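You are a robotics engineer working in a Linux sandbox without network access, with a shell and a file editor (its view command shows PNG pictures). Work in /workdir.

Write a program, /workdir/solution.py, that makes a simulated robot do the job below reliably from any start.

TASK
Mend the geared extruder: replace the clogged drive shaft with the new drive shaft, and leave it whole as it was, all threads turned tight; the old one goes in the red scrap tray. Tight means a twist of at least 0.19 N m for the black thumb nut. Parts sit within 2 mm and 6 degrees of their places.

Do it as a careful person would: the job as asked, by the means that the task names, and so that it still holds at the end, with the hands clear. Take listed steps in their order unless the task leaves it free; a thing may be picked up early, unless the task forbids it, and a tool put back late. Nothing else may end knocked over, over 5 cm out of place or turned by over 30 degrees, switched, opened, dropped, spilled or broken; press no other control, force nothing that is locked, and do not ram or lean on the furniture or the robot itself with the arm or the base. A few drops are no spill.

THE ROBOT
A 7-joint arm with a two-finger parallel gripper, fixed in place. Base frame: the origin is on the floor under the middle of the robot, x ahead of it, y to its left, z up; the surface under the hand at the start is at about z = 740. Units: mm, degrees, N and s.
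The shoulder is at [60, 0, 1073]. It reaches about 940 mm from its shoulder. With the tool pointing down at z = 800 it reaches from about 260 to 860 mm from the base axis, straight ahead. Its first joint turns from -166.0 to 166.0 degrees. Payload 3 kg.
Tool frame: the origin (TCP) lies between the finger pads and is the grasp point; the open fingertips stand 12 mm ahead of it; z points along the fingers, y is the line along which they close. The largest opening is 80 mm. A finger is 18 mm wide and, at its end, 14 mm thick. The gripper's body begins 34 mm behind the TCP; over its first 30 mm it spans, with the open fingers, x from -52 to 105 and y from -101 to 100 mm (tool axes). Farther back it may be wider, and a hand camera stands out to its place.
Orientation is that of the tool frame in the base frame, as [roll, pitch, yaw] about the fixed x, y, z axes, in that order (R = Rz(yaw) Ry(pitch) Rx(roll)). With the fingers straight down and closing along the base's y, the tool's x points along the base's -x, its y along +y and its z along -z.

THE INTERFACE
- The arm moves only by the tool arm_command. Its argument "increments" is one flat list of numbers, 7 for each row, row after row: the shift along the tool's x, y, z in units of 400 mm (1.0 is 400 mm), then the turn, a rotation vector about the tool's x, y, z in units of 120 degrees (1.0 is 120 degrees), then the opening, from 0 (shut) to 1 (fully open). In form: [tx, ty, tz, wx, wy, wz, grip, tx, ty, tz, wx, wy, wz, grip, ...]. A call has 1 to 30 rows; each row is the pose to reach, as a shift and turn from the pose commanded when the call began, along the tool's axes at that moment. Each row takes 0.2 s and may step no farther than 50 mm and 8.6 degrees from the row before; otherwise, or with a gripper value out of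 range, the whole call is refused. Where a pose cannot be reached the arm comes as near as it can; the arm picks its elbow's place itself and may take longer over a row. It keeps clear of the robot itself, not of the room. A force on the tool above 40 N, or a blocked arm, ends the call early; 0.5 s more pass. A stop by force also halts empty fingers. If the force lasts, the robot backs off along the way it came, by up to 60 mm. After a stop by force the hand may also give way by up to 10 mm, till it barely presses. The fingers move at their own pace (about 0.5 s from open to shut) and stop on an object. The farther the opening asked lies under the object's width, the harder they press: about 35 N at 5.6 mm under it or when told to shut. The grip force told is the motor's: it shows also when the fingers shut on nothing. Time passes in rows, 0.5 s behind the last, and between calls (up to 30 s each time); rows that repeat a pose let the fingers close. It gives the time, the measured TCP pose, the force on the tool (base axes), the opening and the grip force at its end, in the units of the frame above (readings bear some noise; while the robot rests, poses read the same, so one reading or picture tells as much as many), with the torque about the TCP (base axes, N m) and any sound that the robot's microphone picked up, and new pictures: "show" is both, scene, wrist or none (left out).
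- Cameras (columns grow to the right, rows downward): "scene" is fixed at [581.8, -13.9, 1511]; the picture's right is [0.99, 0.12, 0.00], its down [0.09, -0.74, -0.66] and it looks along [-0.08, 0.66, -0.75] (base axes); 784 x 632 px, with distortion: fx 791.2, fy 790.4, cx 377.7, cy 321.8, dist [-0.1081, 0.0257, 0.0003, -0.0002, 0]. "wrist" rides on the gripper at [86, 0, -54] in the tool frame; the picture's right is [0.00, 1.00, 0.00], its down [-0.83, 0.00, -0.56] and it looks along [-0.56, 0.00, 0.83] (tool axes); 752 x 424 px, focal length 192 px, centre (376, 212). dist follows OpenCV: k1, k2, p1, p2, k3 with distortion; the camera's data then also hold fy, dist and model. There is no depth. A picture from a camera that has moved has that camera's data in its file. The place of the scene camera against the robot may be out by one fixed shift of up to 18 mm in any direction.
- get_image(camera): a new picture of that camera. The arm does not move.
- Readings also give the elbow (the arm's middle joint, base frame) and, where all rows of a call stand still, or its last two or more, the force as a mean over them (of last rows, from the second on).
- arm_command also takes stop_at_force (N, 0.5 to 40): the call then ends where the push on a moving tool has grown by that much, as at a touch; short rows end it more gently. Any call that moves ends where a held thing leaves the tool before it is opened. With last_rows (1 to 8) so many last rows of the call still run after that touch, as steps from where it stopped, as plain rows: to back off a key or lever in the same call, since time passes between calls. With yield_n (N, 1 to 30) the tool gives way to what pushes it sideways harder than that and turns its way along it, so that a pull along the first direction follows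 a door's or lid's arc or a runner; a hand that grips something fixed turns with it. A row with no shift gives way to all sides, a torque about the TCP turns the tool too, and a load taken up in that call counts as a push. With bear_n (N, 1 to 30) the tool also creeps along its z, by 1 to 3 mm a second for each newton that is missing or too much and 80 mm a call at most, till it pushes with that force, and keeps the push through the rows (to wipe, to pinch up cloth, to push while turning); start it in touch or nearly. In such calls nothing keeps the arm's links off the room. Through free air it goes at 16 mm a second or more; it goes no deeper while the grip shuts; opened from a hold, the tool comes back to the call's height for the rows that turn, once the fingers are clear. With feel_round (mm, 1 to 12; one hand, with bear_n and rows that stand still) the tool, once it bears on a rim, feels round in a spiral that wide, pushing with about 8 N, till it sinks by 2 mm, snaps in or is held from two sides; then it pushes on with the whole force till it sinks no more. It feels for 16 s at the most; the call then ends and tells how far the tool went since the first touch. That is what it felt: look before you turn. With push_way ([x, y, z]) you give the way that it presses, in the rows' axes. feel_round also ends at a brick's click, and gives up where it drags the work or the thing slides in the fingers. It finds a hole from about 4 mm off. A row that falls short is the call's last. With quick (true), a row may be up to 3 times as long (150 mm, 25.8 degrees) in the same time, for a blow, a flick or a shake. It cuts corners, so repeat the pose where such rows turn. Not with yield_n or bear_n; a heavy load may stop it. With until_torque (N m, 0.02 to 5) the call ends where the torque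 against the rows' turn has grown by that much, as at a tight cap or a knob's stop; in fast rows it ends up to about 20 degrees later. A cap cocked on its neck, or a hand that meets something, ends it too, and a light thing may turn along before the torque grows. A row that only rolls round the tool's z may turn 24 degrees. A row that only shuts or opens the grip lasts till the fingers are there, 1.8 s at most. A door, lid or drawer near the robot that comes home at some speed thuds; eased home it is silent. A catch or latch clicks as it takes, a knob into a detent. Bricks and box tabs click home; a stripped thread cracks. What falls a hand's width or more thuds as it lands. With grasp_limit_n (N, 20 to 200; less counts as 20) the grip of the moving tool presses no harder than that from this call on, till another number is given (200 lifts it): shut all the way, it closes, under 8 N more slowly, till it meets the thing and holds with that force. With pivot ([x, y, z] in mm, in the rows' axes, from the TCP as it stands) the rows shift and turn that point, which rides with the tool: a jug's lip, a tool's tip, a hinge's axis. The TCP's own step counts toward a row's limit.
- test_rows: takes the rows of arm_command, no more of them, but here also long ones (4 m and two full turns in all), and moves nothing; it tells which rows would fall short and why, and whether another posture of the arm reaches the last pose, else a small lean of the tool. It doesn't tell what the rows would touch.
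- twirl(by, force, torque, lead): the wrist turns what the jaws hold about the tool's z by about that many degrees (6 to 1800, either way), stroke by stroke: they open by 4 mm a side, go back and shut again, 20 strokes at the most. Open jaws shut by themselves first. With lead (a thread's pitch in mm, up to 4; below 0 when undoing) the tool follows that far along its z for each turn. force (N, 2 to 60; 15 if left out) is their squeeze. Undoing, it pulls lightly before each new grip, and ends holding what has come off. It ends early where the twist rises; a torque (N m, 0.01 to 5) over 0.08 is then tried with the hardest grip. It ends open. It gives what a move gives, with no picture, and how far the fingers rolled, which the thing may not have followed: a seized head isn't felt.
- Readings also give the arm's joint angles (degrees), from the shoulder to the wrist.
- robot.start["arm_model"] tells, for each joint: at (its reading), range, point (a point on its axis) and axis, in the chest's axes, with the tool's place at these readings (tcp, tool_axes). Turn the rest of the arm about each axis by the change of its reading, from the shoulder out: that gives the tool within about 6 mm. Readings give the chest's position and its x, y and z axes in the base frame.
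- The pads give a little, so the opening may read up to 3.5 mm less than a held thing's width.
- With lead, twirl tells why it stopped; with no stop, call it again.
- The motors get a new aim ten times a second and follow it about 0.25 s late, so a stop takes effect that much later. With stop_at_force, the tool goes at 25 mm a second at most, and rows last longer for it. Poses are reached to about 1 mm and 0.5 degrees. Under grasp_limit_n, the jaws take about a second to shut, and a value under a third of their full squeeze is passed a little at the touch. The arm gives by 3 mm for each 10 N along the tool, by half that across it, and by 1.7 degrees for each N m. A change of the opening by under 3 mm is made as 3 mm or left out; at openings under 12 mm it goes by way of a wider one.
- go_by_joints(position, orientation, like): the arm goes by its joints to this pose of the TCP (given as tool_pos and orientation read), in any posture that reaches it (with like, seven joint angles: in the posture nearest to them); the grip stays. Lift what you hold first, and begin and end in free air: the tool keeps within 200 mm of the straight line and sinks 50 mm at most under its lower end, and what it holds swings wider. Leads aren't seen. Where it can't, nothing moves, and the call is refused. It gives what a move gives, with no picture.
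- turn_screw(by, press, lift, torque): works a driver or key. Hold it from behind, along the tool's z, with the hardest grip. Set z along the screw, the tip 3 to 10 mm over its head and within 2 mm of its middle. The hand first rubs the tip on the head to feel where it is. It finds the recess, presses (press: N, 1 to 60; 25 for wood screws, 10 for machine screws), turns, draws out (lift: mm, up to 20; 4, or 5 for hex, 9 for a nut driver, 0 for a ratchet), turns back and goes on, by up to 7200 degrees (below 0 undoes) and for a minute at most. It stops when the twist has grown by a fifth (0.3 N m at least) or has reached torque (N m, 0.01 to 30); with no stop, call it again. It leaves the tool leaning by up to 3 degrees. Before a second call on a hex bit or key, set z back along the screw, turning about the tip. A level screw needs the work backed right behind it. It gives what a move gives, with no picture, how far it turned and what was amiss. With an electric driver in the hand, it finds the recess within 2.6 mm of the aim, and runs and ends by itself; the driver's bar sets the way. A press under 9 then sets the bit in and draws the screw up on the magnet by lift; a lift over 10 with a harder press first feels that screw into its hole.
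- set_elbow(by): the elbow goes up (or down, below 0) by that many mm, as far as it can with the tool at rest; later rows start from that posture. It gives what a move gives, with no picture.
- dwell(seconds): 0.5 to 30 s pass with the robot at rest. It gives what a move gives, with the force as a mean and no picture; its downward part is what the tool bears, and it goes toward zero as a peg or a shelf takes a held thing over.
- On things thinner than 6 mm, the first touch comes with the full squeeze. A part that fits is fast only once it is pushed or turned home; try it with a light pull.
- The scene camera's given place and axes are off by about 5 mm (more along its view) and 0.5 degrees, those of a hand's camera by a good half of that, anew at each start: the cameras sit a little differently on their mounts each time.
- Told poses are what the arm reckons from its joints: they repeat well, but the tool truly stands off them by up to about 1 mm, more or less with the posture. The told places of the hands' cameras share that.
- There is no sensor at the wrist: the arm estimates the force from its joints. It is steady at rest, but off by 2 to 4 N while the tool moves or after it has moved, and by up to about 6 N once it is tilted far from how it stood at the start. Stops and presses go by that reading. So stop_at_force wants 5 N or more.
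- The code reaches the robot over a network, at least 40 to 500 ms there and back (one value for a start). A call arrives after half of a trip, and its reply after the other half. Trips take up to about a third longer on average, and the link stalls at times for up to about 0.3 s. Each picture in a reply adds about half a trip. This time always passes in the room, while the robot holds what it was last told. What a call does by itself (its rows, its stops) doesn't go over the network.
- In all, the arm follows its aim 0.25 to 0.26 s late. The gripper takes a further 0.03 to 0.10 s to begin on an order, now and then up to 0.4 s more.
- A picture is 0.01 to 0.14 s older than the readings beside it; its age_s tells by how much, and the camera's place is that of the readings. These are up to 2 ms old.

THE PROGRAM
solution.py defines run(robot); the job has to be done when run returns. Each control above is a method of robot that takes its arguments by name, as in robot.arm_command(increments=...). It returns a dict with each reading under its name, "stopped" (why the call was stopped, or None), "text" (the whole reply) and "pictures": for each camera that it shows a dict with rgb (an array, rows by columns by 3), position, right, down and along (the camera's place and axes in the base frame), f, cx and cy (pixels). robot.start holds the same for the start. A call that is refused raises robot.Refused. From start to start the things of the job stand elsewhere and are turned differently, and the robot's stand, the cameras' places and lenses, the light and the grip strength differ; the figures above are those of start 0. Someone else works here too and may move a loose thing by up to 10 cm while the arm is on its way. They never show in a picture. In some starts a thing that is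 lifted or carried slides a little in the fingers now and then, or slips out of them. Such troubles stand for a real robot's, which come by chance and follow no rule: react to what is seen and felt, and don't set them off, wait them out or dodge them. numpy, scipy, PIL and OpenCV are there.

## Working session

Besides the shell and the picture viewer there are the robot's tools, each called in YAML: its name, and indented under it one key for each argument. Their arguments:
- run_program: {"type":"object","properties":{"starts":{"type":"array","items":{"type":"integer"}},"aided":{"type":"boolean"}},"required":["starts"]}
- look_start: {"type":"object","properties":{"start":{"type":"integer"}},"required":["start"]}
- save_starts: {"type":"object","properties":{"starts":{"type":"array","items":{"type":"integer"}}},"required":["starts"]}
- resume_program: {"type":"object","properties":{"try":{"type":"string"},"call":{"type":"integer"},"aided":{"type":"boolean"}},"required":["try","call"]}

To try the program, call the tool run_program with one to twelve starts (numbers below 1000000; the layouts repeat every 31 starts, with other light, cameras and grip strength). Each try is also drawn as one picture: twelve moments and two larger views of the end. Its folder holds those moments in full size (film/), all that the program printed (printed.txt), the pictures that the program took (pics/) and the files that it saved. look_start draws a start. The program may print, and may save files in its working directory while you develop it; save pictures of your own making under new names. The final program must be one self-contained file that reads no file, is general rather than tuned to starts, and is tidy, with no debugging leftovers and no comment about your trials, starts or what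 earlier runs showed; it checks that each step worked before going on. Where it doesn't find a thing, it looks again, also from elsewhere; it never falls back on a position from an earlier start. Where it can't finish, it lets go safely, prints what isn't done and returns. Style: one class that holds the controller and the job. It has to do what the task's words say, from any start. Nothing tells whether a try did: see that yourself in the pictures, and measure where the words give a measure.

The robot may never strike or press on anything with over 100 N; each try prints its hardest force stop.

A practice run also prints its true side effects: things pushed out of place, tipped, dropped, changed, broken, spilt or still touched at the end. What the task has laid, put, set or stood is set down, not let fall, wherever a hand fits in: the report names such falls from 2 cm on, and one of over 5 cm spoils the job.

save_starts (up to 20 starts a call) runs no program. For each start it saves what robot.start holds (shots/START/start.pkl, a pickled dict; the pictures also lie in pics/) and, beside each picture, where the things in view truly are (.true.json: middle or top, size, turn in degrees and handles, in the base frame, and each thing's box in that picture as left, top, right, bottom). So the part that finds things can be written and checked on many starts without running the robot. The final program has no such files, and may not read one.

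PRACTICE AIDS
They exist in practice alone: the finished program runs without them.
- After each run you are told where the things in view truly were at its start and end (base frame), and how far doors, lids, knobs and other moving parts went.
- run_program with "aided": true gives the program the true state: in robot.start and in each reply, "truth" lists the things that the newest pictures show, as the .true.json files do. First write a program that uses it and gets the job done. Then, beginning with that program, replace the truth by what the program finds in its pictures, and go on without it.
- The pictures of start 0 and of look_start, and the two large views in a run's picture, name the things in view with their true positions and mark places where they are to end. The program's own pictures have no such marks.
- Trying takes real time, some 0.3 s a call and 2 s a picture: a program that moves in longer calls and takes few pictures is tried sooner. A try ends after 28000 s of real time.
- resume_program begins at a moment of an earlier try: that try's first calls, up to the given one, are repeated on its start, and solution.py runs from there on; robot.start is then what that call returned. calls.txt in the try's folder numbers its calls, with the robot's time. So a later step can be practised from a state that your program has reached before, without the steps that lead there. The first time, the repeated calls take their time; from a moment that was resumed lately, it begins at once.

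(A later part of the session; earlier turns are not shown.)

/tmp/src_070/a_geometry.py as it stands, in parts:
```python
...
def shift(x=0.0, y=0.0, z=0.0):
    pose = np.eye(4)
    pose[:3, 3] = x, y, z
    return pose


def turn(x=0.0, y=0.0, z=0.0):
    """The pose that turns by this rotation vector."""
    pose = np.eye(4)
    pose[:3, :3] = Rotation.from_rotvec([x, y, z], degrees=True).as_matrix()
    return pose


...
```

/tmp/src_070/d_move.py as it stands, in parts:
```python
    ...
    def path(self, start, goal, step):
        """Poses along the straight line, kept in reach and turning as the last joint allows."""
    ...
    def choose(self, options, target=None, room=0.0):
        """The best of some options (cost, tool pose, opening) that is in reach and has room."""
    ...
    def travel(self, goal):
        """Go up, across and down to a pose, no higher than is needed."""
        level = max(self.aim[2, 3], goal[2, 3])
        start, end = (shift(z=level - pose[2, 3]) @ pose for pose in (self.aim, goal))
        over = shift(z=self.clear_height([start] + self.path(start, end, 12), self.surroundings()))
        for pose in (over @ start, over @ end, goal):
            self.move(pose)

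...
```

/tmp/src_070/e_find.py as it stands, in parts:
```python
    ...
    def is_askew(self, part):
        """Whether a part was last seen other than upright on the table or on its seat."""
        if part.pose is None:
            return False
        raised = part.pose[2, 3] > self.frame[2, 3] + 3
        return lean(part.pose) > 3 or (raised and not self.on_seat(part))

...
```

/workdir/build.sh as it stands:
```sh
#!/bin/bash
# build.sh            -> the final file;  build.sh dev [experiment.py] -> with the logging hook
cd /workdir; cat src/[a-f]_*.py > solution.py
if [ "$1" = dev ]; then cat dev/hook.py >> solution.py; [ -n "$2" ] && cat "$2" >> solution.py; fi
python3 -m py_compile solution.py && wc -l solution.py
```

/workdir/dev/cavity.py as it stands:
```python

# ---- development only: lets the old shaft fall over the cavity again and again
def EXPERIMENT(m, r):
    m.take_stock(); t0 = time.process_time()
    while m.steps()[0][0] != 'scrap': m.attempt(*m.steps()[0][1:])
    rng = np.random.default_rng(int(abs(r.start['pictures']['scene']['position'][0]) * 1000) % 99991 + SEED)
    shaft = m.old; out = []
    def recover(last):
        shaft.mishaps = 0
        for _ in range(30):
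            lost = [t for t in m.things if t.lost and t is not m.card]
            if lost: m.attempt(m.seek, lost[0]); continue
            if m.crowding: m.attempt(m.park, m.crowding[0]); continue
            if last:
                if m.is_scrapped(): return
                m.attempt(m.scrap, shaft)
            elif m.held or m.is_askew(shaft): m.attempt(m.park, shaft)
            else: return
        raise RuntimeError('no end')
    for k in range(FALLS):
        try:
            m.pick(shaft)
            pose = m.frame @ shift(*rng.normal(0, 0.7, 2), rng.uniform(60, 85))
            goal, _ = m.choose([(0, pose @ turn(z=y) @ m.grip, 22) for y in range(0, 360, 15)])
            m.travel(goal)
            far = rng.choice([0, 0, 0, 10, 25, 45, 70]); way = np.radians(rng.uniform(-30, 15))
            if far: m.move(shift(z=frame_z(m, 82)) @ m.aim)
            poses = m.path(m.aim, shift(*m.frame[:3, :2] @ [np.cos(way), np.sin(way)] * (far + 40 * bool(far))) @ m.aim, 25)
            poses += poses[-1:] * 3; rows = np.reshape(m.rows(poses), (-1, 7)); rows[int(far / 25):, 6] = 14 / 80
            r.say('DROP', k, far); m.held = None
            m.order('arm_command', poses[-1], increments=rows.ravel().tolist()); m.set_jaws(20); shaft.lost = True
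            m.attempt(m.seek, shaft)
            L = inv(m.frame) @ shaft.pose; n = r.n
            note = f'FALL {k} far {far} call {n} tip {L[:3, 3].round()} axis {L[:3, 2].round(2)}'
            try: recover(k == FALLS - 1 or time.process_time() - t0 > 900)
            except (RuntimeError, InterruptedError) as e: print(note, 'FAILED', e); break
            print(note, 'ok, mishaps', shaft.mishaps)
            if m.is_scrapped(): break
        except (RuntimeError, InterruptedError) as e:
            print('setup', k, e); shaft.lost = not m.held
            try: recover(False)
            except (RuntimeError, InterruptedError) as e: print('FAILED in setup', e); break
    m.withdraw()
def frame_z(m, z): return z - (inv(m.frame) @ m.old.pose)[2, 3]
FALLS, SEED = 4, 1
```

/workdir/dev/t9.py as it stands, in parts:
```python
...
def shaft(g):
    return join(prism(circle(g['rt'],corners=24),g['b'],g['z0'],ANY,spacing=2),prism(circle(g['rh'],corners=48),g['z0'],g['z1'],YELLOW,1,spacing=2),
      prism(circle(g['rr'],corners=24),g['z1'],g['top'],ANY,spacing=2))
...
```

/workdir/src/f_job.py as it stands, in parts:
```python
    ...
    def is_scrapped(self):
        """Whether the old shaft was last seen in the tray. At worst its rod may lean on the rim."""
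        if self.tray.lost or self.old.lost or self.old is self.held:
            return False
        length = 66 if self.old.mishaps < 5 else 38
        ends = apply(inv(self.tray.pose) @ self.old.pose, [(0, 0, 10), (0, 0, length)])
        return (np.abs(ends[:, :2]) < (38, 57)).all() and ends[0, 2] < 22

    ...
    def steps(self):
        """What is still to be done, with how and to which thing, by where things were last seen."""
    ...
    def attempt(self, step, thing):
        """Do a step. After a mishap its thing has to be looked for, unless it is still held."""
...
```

resume_program:
  try: "072_start2020"
  call: 158
  aided: true

```text
start 2020: the program ran to its end; ended at 855 s after 83 calls; force stops 0; side effects: none; picture: runs/074_start2020/film.png
truly, at the start (base frame, mm): idler bearing middle [50.0, 668.0, 775.0], turned 0.0 degrees; new drive shaft middle [174.0, 739.0, 775.0], turned 55.0 degrees; green bearing cover middle [50.0, 690.0, 791.0], turned 0.0 degrees; small white gear middle [50.0, 731.0, 807.0], turned 90.0 degrees; big white gear middle [50.0, 690.0, 808.0], turned 0.0 degrees; black thumb nut middle [-12.0, 690.0, 803.0], turned 0.0 degrees; black thumb nut middle [112.0, 690.0, 803.0], turned 0.0 degrees; clogged drive shaft middle [50.0, 690.0, 790.0], turned 0.0 degrees; red scrap tray top [255.0, 705.0, 744.0], turned 0.0 degrees; brown pizza box right front ear middle [484.0, 504.0, 741.0], turned to -0.0 degrees (shut 90.0, open 0.0); brown pizza box inner wall middle [430.0, 610.0, 741.0], turned to 0.0 degrees (shut 90.0, open 0.0); brown pizza box wall top middle [457.0, 610.0, 741.0], turned to -0.0 degrees (shut 90.0, open 0.0); brown pizza box front wall middle [485.0, 610.0, 741.0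], turned to -0.0 degrees (shut 90.0, open 0.0); red scrap tray middle [255.0, 705.0, 754.0], turned 0.0 degrees; brown pizza box right side middle [597.0, 504.0, 741.0], turned to 0.0 degrees (shut 90.0, open 0.0); brown pizza box left front ear middle [484.0, 716.0, 741.0], turned to -0.0 degrees (shut 90.0, open 0.0)
truly, at the end (base frame, mm): idler bearing middle [50.0, 668.0, 775.0], turned 0.0 degrees; new drive shaft middle [51.0, 690.0, 790.0], turned -118.0 degrees; green bearing cover middle [50.0, 556.0, 745.0], turned 0.0 degrees; small white gear middle [50.0, 731.0, 807.0], turned 90.0 degrees; big white gear middle [52.0, 481.0, 752.0], turned -1.0 degrees; black thumb nut middle [-89.0, 585.0, 747.0], turned -178.0 degrees; black thumb nut middle [191.0, 586.0, 747.0], turned -159.0 degrees; clogged drive shaft middle [257.0, 700.0, 753.0], turned 0.0 degrees; red scrap tray top [255.0, 705.0, 744.0], turned 0.0 degrees; orange shaft holder middle [-120.0, 705.0, 747.0], turned 0.0 degrees; red scrap tray middle [255.0, 705.0, 754.0], turned 0.0 degrees; leaflet middle [98.0, 957.0, 873.0], turned -2.0 degrees; narrow terminal block middle [-276.0, 690.0, 754.0], turned 0.0 degrees; wide terminal block middle [-310.0, 690.0, 754.0], turned 0.0 degrees; white thumb nut middle [-295.0, 785.0, 747.0], turned 0.0 degrees; white plug holder middle [-330.0, 690.0, 745.0], turned 0.0 degrees
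truly, parts that move: brown pizza box right front ear turns from 90 (shut) to 0 (open) degrees: -0 at the start, -0 to -0 on the way, -0 at the end; brown pizza box inner wall turns from 90 (shut) to 0 (open) degrees: 0 at the start, 0 to 0 on the way, 0 at the end; brown pizza box wall top turns from 90 (shut) to 0 (open) degrees: -0 at the start, -0 to -0 on the way, -0 at the end; brown pizza box front wall turns from 90 (shut) to 0 (open) degrees: -0 at the start, -0 to -0 on the way, -0 at the end; brown pizza box right side turns from 90 (shut) to 0 (open) degrees: 0 at the start, 0 to 0 on the way, 0 at the end; brown pizza box left front ear turns from 90 (shut) to 0 (open) degrees: -0 at the start, -0 to -0 on the way, -0 at the end
opening at the start 16.7 [159.1, 829.0, 763.8] [-178.0, 15.1, -101.5] [0.1, -0.5, 4.1]
RECOVERED, mishaps 2
t 854.9 calls 83 cpu 35
```

```bash
cd /workdir; dev/lq 074_start2020 0 50
```

```text
0 SAY opening at the start 16.7 [159.1, 829.0, 763.8] [-178.0, 15.1, -101.5] [0.1, -0.5, 4.1]
9 SPOT new drive shaft 0.5 [128.6 146.8 10.5] lean 91.9 err [-0. -0.1 0.4] tilt 90
15 CONFIRM new drive shaft 0.01 [128.7 147.3 10.5] lean 91.9 err [-47. 35.1 0.4] tilt 90
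15 SAY the new drive shaft isn't where it was last seen.
24 SPOT new drive shaft 0.39 [174.8 106.4 10.2] lean 90.3 err [ 0.4 -0.5 1. ] tilt 90
29 CONFIRM new drive shaft 0.36 [174.9 106.7 10.1] lean 91.0 err [0.6 0.2 0.5] tilt 90
31 low [153.4 105.1 22.6] op 34.8 
32 shut [153.5 105.1 22.7] op 16.7 
33 pick>follow [154.4 105. 32.3] op 16.7 
38 GRIP new drive shaft 0.55 moved [-1. 0.1 4.1] [ 0.1 -12. -0. ] err [ 3.2 -0.7 -1.9] tilt 90
41 low [ 79.3 -198.3 25.8] op 16.7 TOUCH 
43 SAY the new drive shaft couldn't be stood upright yet.
51 SPOT new drive shaft 0.4 [ 77.5 -178.2 8.5] lean 89.1 err [0.6 0.5 0. ] tilt 90
55 CONFIRM new drive shaft 0.54 [ 78. -178.2 7.7] lean 88.7 err [ 1.1 0.5 -0.5] tilt 90
57 low [ 76.4 -238.4 15.4] op 21.9 
58 shut [ 76.4 -238.4 15.4] op 6.2 
59 pick>follow [ 76.9 -238.3 25.5] op 6.2 
63 GRIP new drive shaft 0.3 moved [0. 0. 0.] [ 0. 0. -0.] err [ 0.4 -0.2 -0.2] tilt 1
65 low [ 78.9 -188.8 60.1] op 6.2 TOUCH 
70 CONFIRM new drive shaft 0.51 [ 80. -193. 0.] lean 0.0 err [ 0.9 1.3 -0.5] tilt 0
72 low [ 80.7 -193. 56. ] op 21.3 
73 shut [ 80.7 -193. 56.1] op 6.2 
76 GRIP new drive shaft 0.45 moved [-0. 0. 0.] [-0. 0. 0.] err [0.3 1.4 0.4] tilt 0
79 low [-0.6 0.3 71.9] op 6.2 TOUCH 
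82 CONFIRM new drive shaft 0.48 [ 0.4 -0. 16. ] lean 0.0 err [0.6 0.3 0.5] tilt 0
82 SAY RECOVERED, mishaps 2
83 SAY t 854.9 calls 83 cpu 35
```

```bash
cd /workdir/dev; python3 - <<'E'
s=open('cavity.py').read()
s=s.replace("lets the old shaft fall over the cavity again and again","lets the new shaft fall on its way to the seat again and again")
s=s.replace("while m.steps()[0][0] != 'scrap'","while m.steps()[0][2] is not m.new or m.new.lost")
s=s.replace("shaft = m.old; out = []","shaft = m.new; home = (inv(m.frame) @ shaft.pose)[:2, 3]")
a=s.index("            if last:"); b=s.index("            else: return\n")
s=s[:a]+"            if m.held or m.is_askew(shaft): m.attempt(m.park, shaft)\n"+s[b:]
a=s.index("            pose = m.frame @"); b=s.index("            poses += poses[-1:]")
s=s[:a]+'''            u = rng.choice([0, 0, 0.25, 0.5, 0.75, 1]); far = 25 * (0 < u < 1); way = -home / norm(home)
            pose = m.frame @ shift(*home * (1 - u) - way * far, rng.uniform(78, 85))
            goal, _ = m.choose([(0, pose @ turn(z=y) @ m.grip, 22) for y in range(0, 360, 15)])
            m.travel(goal)
            poses = m.path(m.aim, shift(*m.frame[:3, :2] @ way * 2.4 * far) @ m.aim, 25)
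'''+s[b:]
s=s.replace("far {far}","u {u}").replace("            if m.is_scrapped(): break\n","            if time.process_time() - t0 > 900: break\n").replace("FALLS, SEED = 4, 1","FALLS, SEED = 4, 2")
open('newfall.py','w').write(s)
E
cd ..; ./build.sh dev dev/newfall.py
```

```text
1473 solution.py
```

run_program:
  starts: [1121,1124,1129,1125,1128,1118]
  aided: true

```text
start 1121: the program ran to its end; ended at 1014 s after 303 calls; force stops 0; side effects: none; picture: runs/075_start1121/film.png
truly, at the start (base frame, mm): idler bearing middle [50.0, 668.0, 775.0], turned 0.0 degrees; new drive shaft middle [174.0, 739.0, 775.0], turned 55.0 degrees; green bearing cover middle [50.0, 690.0, 791.0], turned 0.0 degrees; small white gear middle [50.0, 731.0, 807.0], turned 90.0 degrees; big white gear middle [50.0, 690.0, 808.0], turned 0.0 degrees; black thumb nut middle [-12.0, 690.0, 803.0], turned 0.0 degrees; black thumb nut middle [112.0, 690.0, 803.0], turned 0.0 degrees; red scrap tray top [255.0, 705.0, 744.0], turned 0.0 degrees; red scrap tray middle [255.0, 705.0, 754.0], turned 0.0 degrees; brown pizza box inner wall middle [430.0, 610.0, 741.0], turned to 0.0 degrees (shut 90.0, open 0.0); brown pizza box right front ear middle [484.0, 504.0, 741.0], turned to -0.0 degrees (shut 90.0, open 0.0); brown pizza box wall top middle [457.0, 610.0, 741.0], turned to -0.0 degrees (shut 90.0, open 0.0); brown pizza box front wall middle [485.0, 610.0, 741.0], turned to -0.0 degrees (shut 90.0, open 0.0); brown pizza box left front ear middle [484.0, 716.0, 741.0], turned to -0.0 degrees (shut 90.0, open 0.0)
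truly, at the end (base frame, mm): idler bearing middle [50.0, 668.0, 775.0], turned -16.0 degrees; new drive shaft middle [143.0, 727.0, 775.0], turned 32.0 degrees; green bearing cover middle [50.0, 555.0, 745.0], turned 0.0 degrees; small white gear middle [51.0, 731.0, 807.0], turned 92.0 degrees; big white gear middle [53.0, 481.0, 752.0], turned 0.0 degrees; black thumb nut middle [-90.0, 585.0, 747.0], turned -178.0 degrees; black thumb nut middle [190.0, 584.0, 747.0], turned -160.0 degrees; clogged drive shaft middle [256.0, 695.0, 753.0], turned 1.0 degrees; red scrap tray top [255.0, 705.0, 744.0], turned 0.0 degrees; red scrap tray middle [255.0, 705.0, 754.0], turned 0.0 degrees; leaflet middle [98.0, 957.0, 873.0], turned -2.0 degrees; orange shaft holder middle [-120.0, 705.0, 747.0], turned 0.0 degrees; brown pizza box inner wall middle [430.0, 610.0, 741.0], turned to 0.0 degrees (shut 90.0, open 0.0); brown pizza box wall top middle [457.0, 610.0, 741.0], turned to -0.0 degrees (shut 90.0, open 0.0); brown pizza box left front ear middle [484.0, 716.0, 741.0], turned to -0.0 degrees (shut 90.0, open 0.0); brown pizza box front wall middle [485.0, 610.0, 741.0], turned to -0.0 degrees (shut 90.0, open 0.0)
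truly, parts that move: brown pizza box inner wall turns from 90 (shut) to 0 (open) degrees: 0 at the start, 0 to 0 on the way, 0 at the end; brown pizza box right front ear turns from 90 (shut) to 0 (open) degrees: -0 at the start, -0 to -0 on the way, -0 at the end; brown pizza box wall top turns from 90 (shut) to 0 (open) degrees: -0 at the start, -0 to -0 on the way, -0 at the end; brown pizza box front wall turns from 90 (shut) to 0 (open) degrees: -0 at the start, -0 to -0 on the way, -0 at the end; brown pizza box left front ear turns from 90 (shut) to 0 (open) degrees: -0 at the start, -0 to -0 on the way, -0 at the end
FALL 0 u 1.0 call 123 tip [23. -3. 36.] axis [-0.96  0.29 -0.03] ok, mishaps 1
FALL 1 u 0.25 call 177 tip [90. 40. 17.] axis [-0.97 -0.25  0.04] ok, mishaps 2
FALL 2 u 0.25 call 248 tip [81. 36. 15.] axis [-0.94 -0.27  0.23] ok, mishaps 1
FALL 3 u 0.25 call 302 tip [93. 38.  0.] axis [0. 0. 1.] ok, mishaps 0
t 1014.2 calls 303 cpu 272

start 1124: the program ran to its end; ended at 949 s after 250 calls; force stops 0; side effects: none; picture: runs/075_start1124/film.png
truly, at the start (base frame, mm): idler bearing middle [100.0, 668.0, 775.0], turned 0.0 degrees; new drive shaft middle [177.0, 781.0, 775.0], turned -68.0 degrees; green bearing cover middle [100.0, 690.0, 791.0], turned 0.0 degrees; small white gear middle [100.0, 731.0, 807.0], turned 90.0 degrees; big white gear middle [100.0, 690.0, 808.0], turned 0.0 degrees; black thumb nut middle [38.0, 690.0, 803.0], turned 0.0 degrees; black thumb nut middle [162.0, 690.0, 803.0], turned 0.0 degrees; clogged drive shaft middle [100.0, 690.0, 790.0], turned 0.0 degrees; red scrap tray top [305.0, 705.0, 744.0], turned 0.0 degrees; narrow terminal block middle [-226.0, 690.0, 754.0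], turned 0.0 degrees; wide terminal block middle [-260.0, 690.0, 754.0], turned 0.0 degrees
truly, at the end (base frame, mm): idler bearing middle [100.0, 668.0, 775.0], turned 0.0 degrees; new drive shaft middle [20.0, 495.0, 775.0], turned 121.0 degrees; green bearing cover middle [101.0, 556.0, 745.0], turned 0.0 degrees; small white gear middle [100.0, 731.0, 807.0], turned 90.0 degrees; big white gear middle [101.0, 481.0, 752.0], turned 1.0 degrees; black thumb nut middle [-39.0, 586.0, 747.0], turned -171.0 degrees; black thumb nut middle [240.0, 584.0, 747.0], turned 151.0 degrees; clogged drive shaft middle [304.0, 702.0, 753.0], turned 0.0 degrees; red scrap tray top [306.0, 706.0, 744.0], turned 0.0 degrees; orange shaft holder middle [-70.0, 705.0, 747.0], turned 0.0 degrees; narrow terminal block middle [-226.0, 690.0, 754.0], turned 0.0 degrees; wide terminal block middle [-260.0, 690.0, 754.0], turned 0.0 degrees; red scrap tray middle [306.0, 706.0, 754.0], turned 0.0 degrees; white plug holder middle [-280.0, 690.0, 745.0], turned 0.0 degrees; blue fuse middle [-298.0, 690.0, 753.0], turned 0.0 degrees; white thumb nut middle [-245.0, 785.0, 747.0], turned 0.0 degrees
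truly, parts that move: brown pizza box inner wall turns from 90 (shut) to 0 (open) degrees: 0 at the start, 0 to 0 on the way, 0 at the end; brown pizza box wall top turns from 90 (shut) to 0 (open) degrees: -0 at the start, -0 to -0 on the way, -0 at the end; brown pizza box left front ear turns from 90 (shut) to 0 (open) degrees: -0 at the start, -0 to -0 on the way, -0 at the end; brown pizza box front wall turns from 90 (shut) to 0 (open) degrees: -0 at the start, -0 to -0 on the way, -0 at the end; brown pizza box right front ear turns from 90 (shut) to 0 (open) degrees: -0 at the start, -0 to -0 on the way, -0 at the end
FALL 0 u 1.0 call 141 tip [ 4.  7. 27.] axis [-0.  0.  1.] ok, mishaps 0
FALL 1 u 0.75 call 174 tip [81. 58. 10.] axis [ 1.   -0.03  0.04] ok, mishaps 0
setup 2 the new drive shaft isn't where it was last seen
FALL 3 u 0.5 call 233 tip [37. 48.  9.] axis [ 0.05 -0.01  1.  ] ok, mishaps 0
t 948.7 calls 250 cpu 150

start 1129: the program ran to its end; ended at 1001 s after 263 calls; force stops 0; side effects: none; picture: runs/075_start1129/film.png
truly, at the start (base frame, mm): idler bearing middle [50.0, 618.0, 775.0], turned 0.0 degrees; new drive shaft middle [55.0, 803.0, 775.0], turned 23.0 degrees; green bearing cover middle [50.0, 640.0, 791.0], turned 0.0 degrees; small white gear middle [50.0, 681.0, 807.0], turned 90.0 degrees; big white gear middle [50.0, 640.0, 808.0], turned 0.0 degrees; black thumb nut middle [-12.0, 640.0, 803.0], turned 0.0 degrees; black thumb nut middle [112.0, 640.0, 803.0], turned 0.0 degrees; clogged drive shaft middle [50.0, 640.0, 790.0], turned 0.0 degrees; red scrap tray top [255.0, 655.0, 744.0], turned 0.0 degrees; orange shaft holder middle [-120.0, 655.0, 747.0], turned 0.0 degrees
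truly, at the end (base frame, mm): idler bearing middle [50.0, 618.0, 775.0], turned 0.0 degrees; new drive shaft middle [-28.0, 443.0, 775.0], turned -47.0 degrees; green bearing cover middle [50.0, 507.0, 745.0], turned 0.0 degrees; small white gear middle [50.0, 680.0, 807.0], turned 90.0 degrees; big white gear middle [50.0, 432.0, 752.0], turned -1.0 degrees; black thumb nut middle [-89.0, 533.0, 747.0], turned -180.0 degrees; black thumb nut middle [190.0, 534.0, 747.0], turned -157.0 degrees; clogged drive shaft middle [256.0, 644.0, 753.0], turned 1.0 degrees; red scrap tray top [255.0, 655.0, 744.0], turned 0.0 degrees; orange shaft holder middle [-120.0, 655.0, 747.0], turned 0.0 degrees; narrow terminal block middle [-276.0, 640.0, 754.0], turned 0.0 degrees; wide terminal block middle [-310.0, 640.0, 754.0], turned 0.0 degrees; red scrap tray middle [255.0, 655.0, 754.0], turned 0.0 degrees; white plug holder middle [-330.0, 640.0, 745.0], turned 0.0 degrees; blue fuse middle [-348.0, 640.0, 753.0], turned 0.0 degrees; white thumb nut middle [-295.0, 735.0, 747.0], turned 0.0 degrees
truly, parts that move: brown pizza box inner wall turns from 90 (shut) to 0 (open) degrees: 0 at the start, 0 to 0 on the way, 0 at the end; brown pizza box wall top turns from 90 (shut) to 0 (open) degrees: -0 at the start, -0 to -0 on the way, -0 at the end; brown pizza box left front ear turns from 90 (shut) to 0 (open) degrees: -0 at the start, -0 to -0 on the way, -0 at the end; brown pizza box front wall turns from 90 (shut) to 0 (open) degrees: -0 at the start, -0 to -0 on the way, -0 at the end; brown pizza box left side turns from 90 (shut) to 0 (open) degrees: 0 at the start, 0 to 0 on the way, 0 at the end; brown pizza box right front ear turns from 90 (shut) to 0 (open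) degrees: -0 at the start, -0 to -0 on the way, -0 at the end
FALL 0 u 0.75 call 124 tip [ -2. 127.   9.] axis [0.1  0.99 0.05] ok, mishaps 1
FALL 1 u 0.25 call 183 tip [  5. 132.   9.] axis [ 0.26 -0.96  0.03] ok, mishaps 2
setup 2 no pose of the hand is both in reach and clear
setup 3 no pose of the hand is both in reach and clear
t 1001.2 calls 263 cpu 226

start 1125: the program ran to its end; ended at 800 s after 194 calls; force stops 0; side effects: none; picture: runs/075_start1125/film.png
truly, at the start (base frame, mm): idler bearing middle [100.0, 668.0, 775.0], turned 0.0 degrees; new drive shaft middle [-118.0, 764.0, 775.0], turned -94.0 degrees; green bearing cover middle [100.0, 690.0, 791.0], turned 0.0 degrees; small white gear middle [100.0, 731.0, 807.0], turned 90.0 degrees; big white gear middle [100.0, 690.0, 808.0], turned 0.0 degrees; black thumb nut middle [38.0, 690.0, 803.0], turned 0.0 degrees; black thumb nut middle [162.0, 690.0, 803.0], turned 0.0 degrees; clogged drive shaft middle [100.0, 690.0, 790.0], turned 0.0 degrees; red scrap tray top [305.0, 705.0, 744.0], turned 0.0 degrees; brown pizza box right front ear middle [534.0, 504.0, 741.0], turned to -0.0 degrees (shut 90.0, open 0.0)
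truly, at the end (base frame, mm): idler bearing middle [100.0, 668.0, 775.0], turned 0.0 degrees; new drive shaft middle [27.0, 874.0, 749.0], turned -129.0 degrees; green bearing cover middle [100.0, 555.0, 745.0], turned 0.0 degrees; small white gear middle [100.0, 731.0, 807.0], turned 90.0 degrees; big white gear middle [100.0, 481.0, 752.0], turned 0.0 degrees; black thumb nut middle [-39.0, 584.0, 747.0], turned -170.0 degrees; black thumb nut middle [240.0, 584.0, 747.0], turned -169.0 degrees; clogged drive shaft middle [305.0, 698.0, 753.0], turned 1.0 degrees; red scrap tray top [305.0, 705.0, 744.0], turned 0.0 degrees; leaflet middle [-3.0, 995.0, 873.0], turned -4.0 degrees; orange shaft holder middle [-70.0, 705.0, 747.0], turned 0.0 degrees; white thumb nut middle [-245.0, 785.0, 747.0], turned 0.0 degrees; narrow terminal block middle [-226.0, 690.0, 754.0], turned 0.0 degrees; wide terminal block middle [-260.0, 690.0, 754.0], turned 0.0 degrees; white thumb nut middle [-305.0, 785.0, 747.0], turned 0.0 degrees; white plug holder middle [-280.0, 690.0, 745.0], turned 0.0 degrees
truly, parts that move: brown pizza box right front ear turns from 90 (shut) to 0 (open) degrees: -0 at the start, -0 to -0 on the way, -0 at the end; brown pizza box inner wall turns from 90 (shut) to 0 (open) degrees: 0 at the start, 0 to 0 on the way, 0 at the end; brown pizza box wall top turns from 90 (shut) to 0 (open) degrees: -0 at the start, -0 to -0 on the way, -0 at the end; brown pizza box left front ear turns from 90 (shut) to 0 (open) degrees: -0 at the start, -0 to -0 on the way, -0 at the end; brown pizza box front wall turns from 90 (shut) to 0 (open) degrees: -0 at the start, -0 to -0 on the way, -0 at the end
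FALL 0 u 0.0 call 124 tip [-218.   74.    0.] axis [0. 0. 1.] ok, mishaps 0
FALL 1 u 0.5 call 141 tip [-111.  181.   11.] axis [ 0.99  0.08 -0.06] FAILED too many mishaps with the new drive shaft
t 799.5 calls 194 cpu 115

start 1128: the program ran to its end; ended at 1246 s after 335 calls; force stops 0; side effects: none; picture: runs/075_start1128/film.png
truly, at the start (base frame, mm): idler bearing middle [508.0, 437.0, 775.0], turned -45.0 degrees; new drive shaft middle [542.0, 635.0, 775.0], turned -129.0 degrees; green bearing cover middle [523.0, 453.0, 791.0], turned -45.0 degrees; small white gear middle [552.0, 481.0, 807.0], turned 45.0 degrees; big white gear middle [523.0, 453.0, 808.0], turned -45.0 degrees; black thumb nut middle [479.0, 496.0, 803.0], turned -45.0 degrees; black thumb nut middle [567.0, 409.0, 803.0], turned -45.0 degrees; clogged drive shaft middle [523.0, 453.0, 790.0], turned -45.0 degrees; red scrap tray top [605.0, 549.0, 744.0], turned -145.0 degrees; orange shaft holder middle [414.0, 583.0, 747.0], turned -45.0 degrees; red scrap tray middle [605.0, 549.0, 754.0], turned -145.0 degrees; narrow terminal block middle [293.0, 683.0, 754.0], turned -45.0 degrees
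truly, at the end (base frame, mm): new drive shaft middle [443.0, 258.0, 775.0], turned -68.0 degrees; green bearing cover middle [429.0, 357.0, 745.0], turned -45.0 degrees; big white gear middle [373.0, 309.0, 752.0], turned -45.0 degrees; black thumb nut middle [350.0, 478.0, 747.0], turned 136.0 degrees; orange shaft holder middle [414.0, 583.0, 747.0], turned -45.0 degrees; red scrap tray middle [605.0, 549.0, 754.0], turned -145.0 degrees
truly, parts that move: brown pizza box inner wall turns from 90 (shut) to 0 (open) degrees: 0 at the start, 0 to 0 on the way, 0 at the end; brown pizza box wall top turns from 90 (shut) to 0 (open) degrees: -0 at the start, -0 to -0 on the way, -0 at the end; brown pizza box left front ear turns from 90 (shut) to 0 (open) degrees: -0 at the start, -0 to -0 on the way, -0 at the end; brown pizza box front wall turns from 90 (shut) to 0 (open) degrees: -0 at the start, -0 to -0 on the way, -0 at the end; brown pizza box right front ear turns from 90 (shut) to 0 (open) degrees: -0 at the start, -0 to -0 on the way, -0 at the end
FALL 0 u 0.75 call 137 tip [-26.   5.  38.] axis [ 0.99 -0.16 -0.07] ok, mishaps 1
FALL 1 u 1.0 call 193 tip [-14.   6.  32.] axis [ 0.95 -0.04  0.3 ] ok, mishaps 0
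FALL 2 u 0.0 call 228 tip [-116.  142.    0.] axis [0. 0. 1.] ok, mishaps 0
FALL 3 u 0.75 call 245 tip [-37.  68.  14.] axis [ 0.23 -0.92  0.32] ok, mishaps 6
t 1246.1 calls 335 cpu 510

start 1118: the program ran to its end; ended at 835 s after 229 calls; force stops 0; side effects: none; picture: runs/075_start1118/film.png
truly, at the start (base frame, mm): idler bearing middle [543.0, 543.0, 775.0], turned -45.0 degrees; new drive shaft middle [687.0, 515.0, 775.0], turned 162.0 degrees; green bearing cover middle [559.0, 559.0, 791.0], turned -45.0 degrees; small white gear middle [587.0, 587.0, 807.0], turned 45.0 degrees; big white gear middle [559.0, 559.0, 808.0], turned -45.0 degrees; black thumb nut middle [515.0, 602.0, 803.0], turned -45.0 degrees; black thumb nut middle [602.0, 515.0, 803.0], turned -45.0 degrees; clogged drive shaft middle [559.0, 559.0, 790.0], turned -45.0 degrees; red scrap tray top [714.0, 424.0, 744.0], turned -45.0 degrees; brown pizza box right front ear middle [734.0, 120.0, 741.0], turned to -0.0 degrees (shut 90.0, open 0.0)
truly, at the end (base frame, mm): idler bearing middle [543.0, 543.0, 775.0], turned -51.0 degrees; new drive shaft middle [363.0, 477.0, 775.0], turned 32.0 degrees; green bearing cover middle [463.0, 464.0, 745.0], turned -45.0 degrees; small white gear middle [587.0, 587.0, 807.0], turned 44.0 degrees; big white gear middle [410.0, 412.0, 752.0], turned -45.0 degrees; black thumb nut middle [385.0, 584.0, 747.0], turned 127.0 degrees; black thumb nut middle [581.0, 385.0, 747.0], turned 136.0 degrees; clogged drive shaft middle [708.0, 419.0, 753.0], turned -46.0 degrees; red scrap tray top [714.0, 424.0, 744.0], turned -45.0 degrees; orange shaft holder middle [449.0, 689.0, 747.0], turned -45.0 degrees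; narrow terminal block middle [328.0, 789.0, 754.0], turned -45.0 degrees; wide terminal block middle [304.0, 813.0, 754.0], turned -45.0 degrees; red scrap tray middle [714.0, 424.0, 754.0], turned -45.0 degrees; white plug holder middle [290.0, 827.0, 745.0], turned -45.0 degrees; blue fuse middle [277.0, 840.0, 753.0], turned -45.0 degrees; white thumb nut middle [382.0, 870.0, 747.0], turned -45.0 degrees
truly, parts that move: brown pizza box right front ear turns from 90 (shut) to 0 (open) degrees: -0 at the start, -0 to -0 on the way, -0 at the end; brown pizza box inner wall turns from 90 (shut) to 0 (open) degrees: 0 at the start, 0 to 0 on the way, 0 at the end; brown pizza box wall top turns from 90 (shut) to 0 (open) degrees: -0 at the start, -0 to -0 on the way, -0 at the end; brown pizza box left front ear turns from 90 (shut) to 0 (open) degrees: -0 at the start, -0 to -0 on the way, -0 at the end; brown pizza box front wall turns from 90 (shut) to 0 (open) degrees: -0 at the start, -0 to -0 on the way, -0 at the end; brown pizza box right side turns from 90 (shut) to 0 (open) degrees: 0 at the start, 0 to 0 on the way, 0 at the end
FALL 0 u 1.0 call 124 tip [ 10. -27.  43.] axis [0.81 0.57 0.12] ok, mishaps 1
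FALL 1 u 1.0 call 182 tip [ 0. -1. 23.] axis [-0.01  0.44  0.9 ] ok, mishaps 0
setup 2 no pose of the hand is both in reach and clear
setup 3 no pose of the hand is both in reach and clear
t 834.8 calls 229 cpu 159
```

```bash
cd /workdir; ls; cat build.sh; ls src dev; wc -l src/*.py
```

```text
__pycache__
build.sh
dev
mont.py
pics
runs
shots
solution.py
src
start0
tab.py
#!/bin/bash
# build.sh            -> the final file;  build.sh dev [experiment.py] -> with the logging hook
cd /workdir; cat src/[a-f]_*.py > solution.py
if [ "$1" = dev ]; then cat dev/hook.py >> solution.py; [ -n "$2" ] && cat "$2" >> solution.py; fi
python3 -m py_compile solution.py && wc -l solution.py
dev:
__pycache__
base.py
cal.pkl
cavity.py
drop.py
ed.py
final_056.py
final_070.py
geo.py
hook.py
lg
lq
m1.py
m2.py
m3.py
m4.py
mast_exp.py
mkresume.py
newfall.py
resume_exp.py
show.py
t0.py
t1.py
t10.py
t11.py
t12.py
t13.py
t14.py
t15.py
t16.py
t17.py
t18.py
t19.py
t2.py
t20.py
t21.py
t22.py
t23.py
t24.py
t25.py
t26.py
t27.py
t28.py
t29.py
t3.py
t30.py
t31.py
t32.py
t33.py
t34.py
t4.py
t40.py
t41.py
t42.py
t43.py
t44.py
t45.py
t46.py
t47.py
t48.py
t49.py
t5.py
t50.py
t51.py
t52.py
t53.py
t54.py
t55.py
t6.py
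t7.py
t8.py
t9.py
unhook_exp.py
vlib.py
x1.py
x2.py
x3.py
x4.py

src:
a_geometry.py
b_parts.py
c_see.py
d_move.py
e_find.py
f_job.py
  200 src/a_geometry.py
  194 src/b_parts.py
  176 src/c_see.py
  202 src/d_move.py
  242 src/e_find.py
  355 src/f_job.py
 1369 total
```

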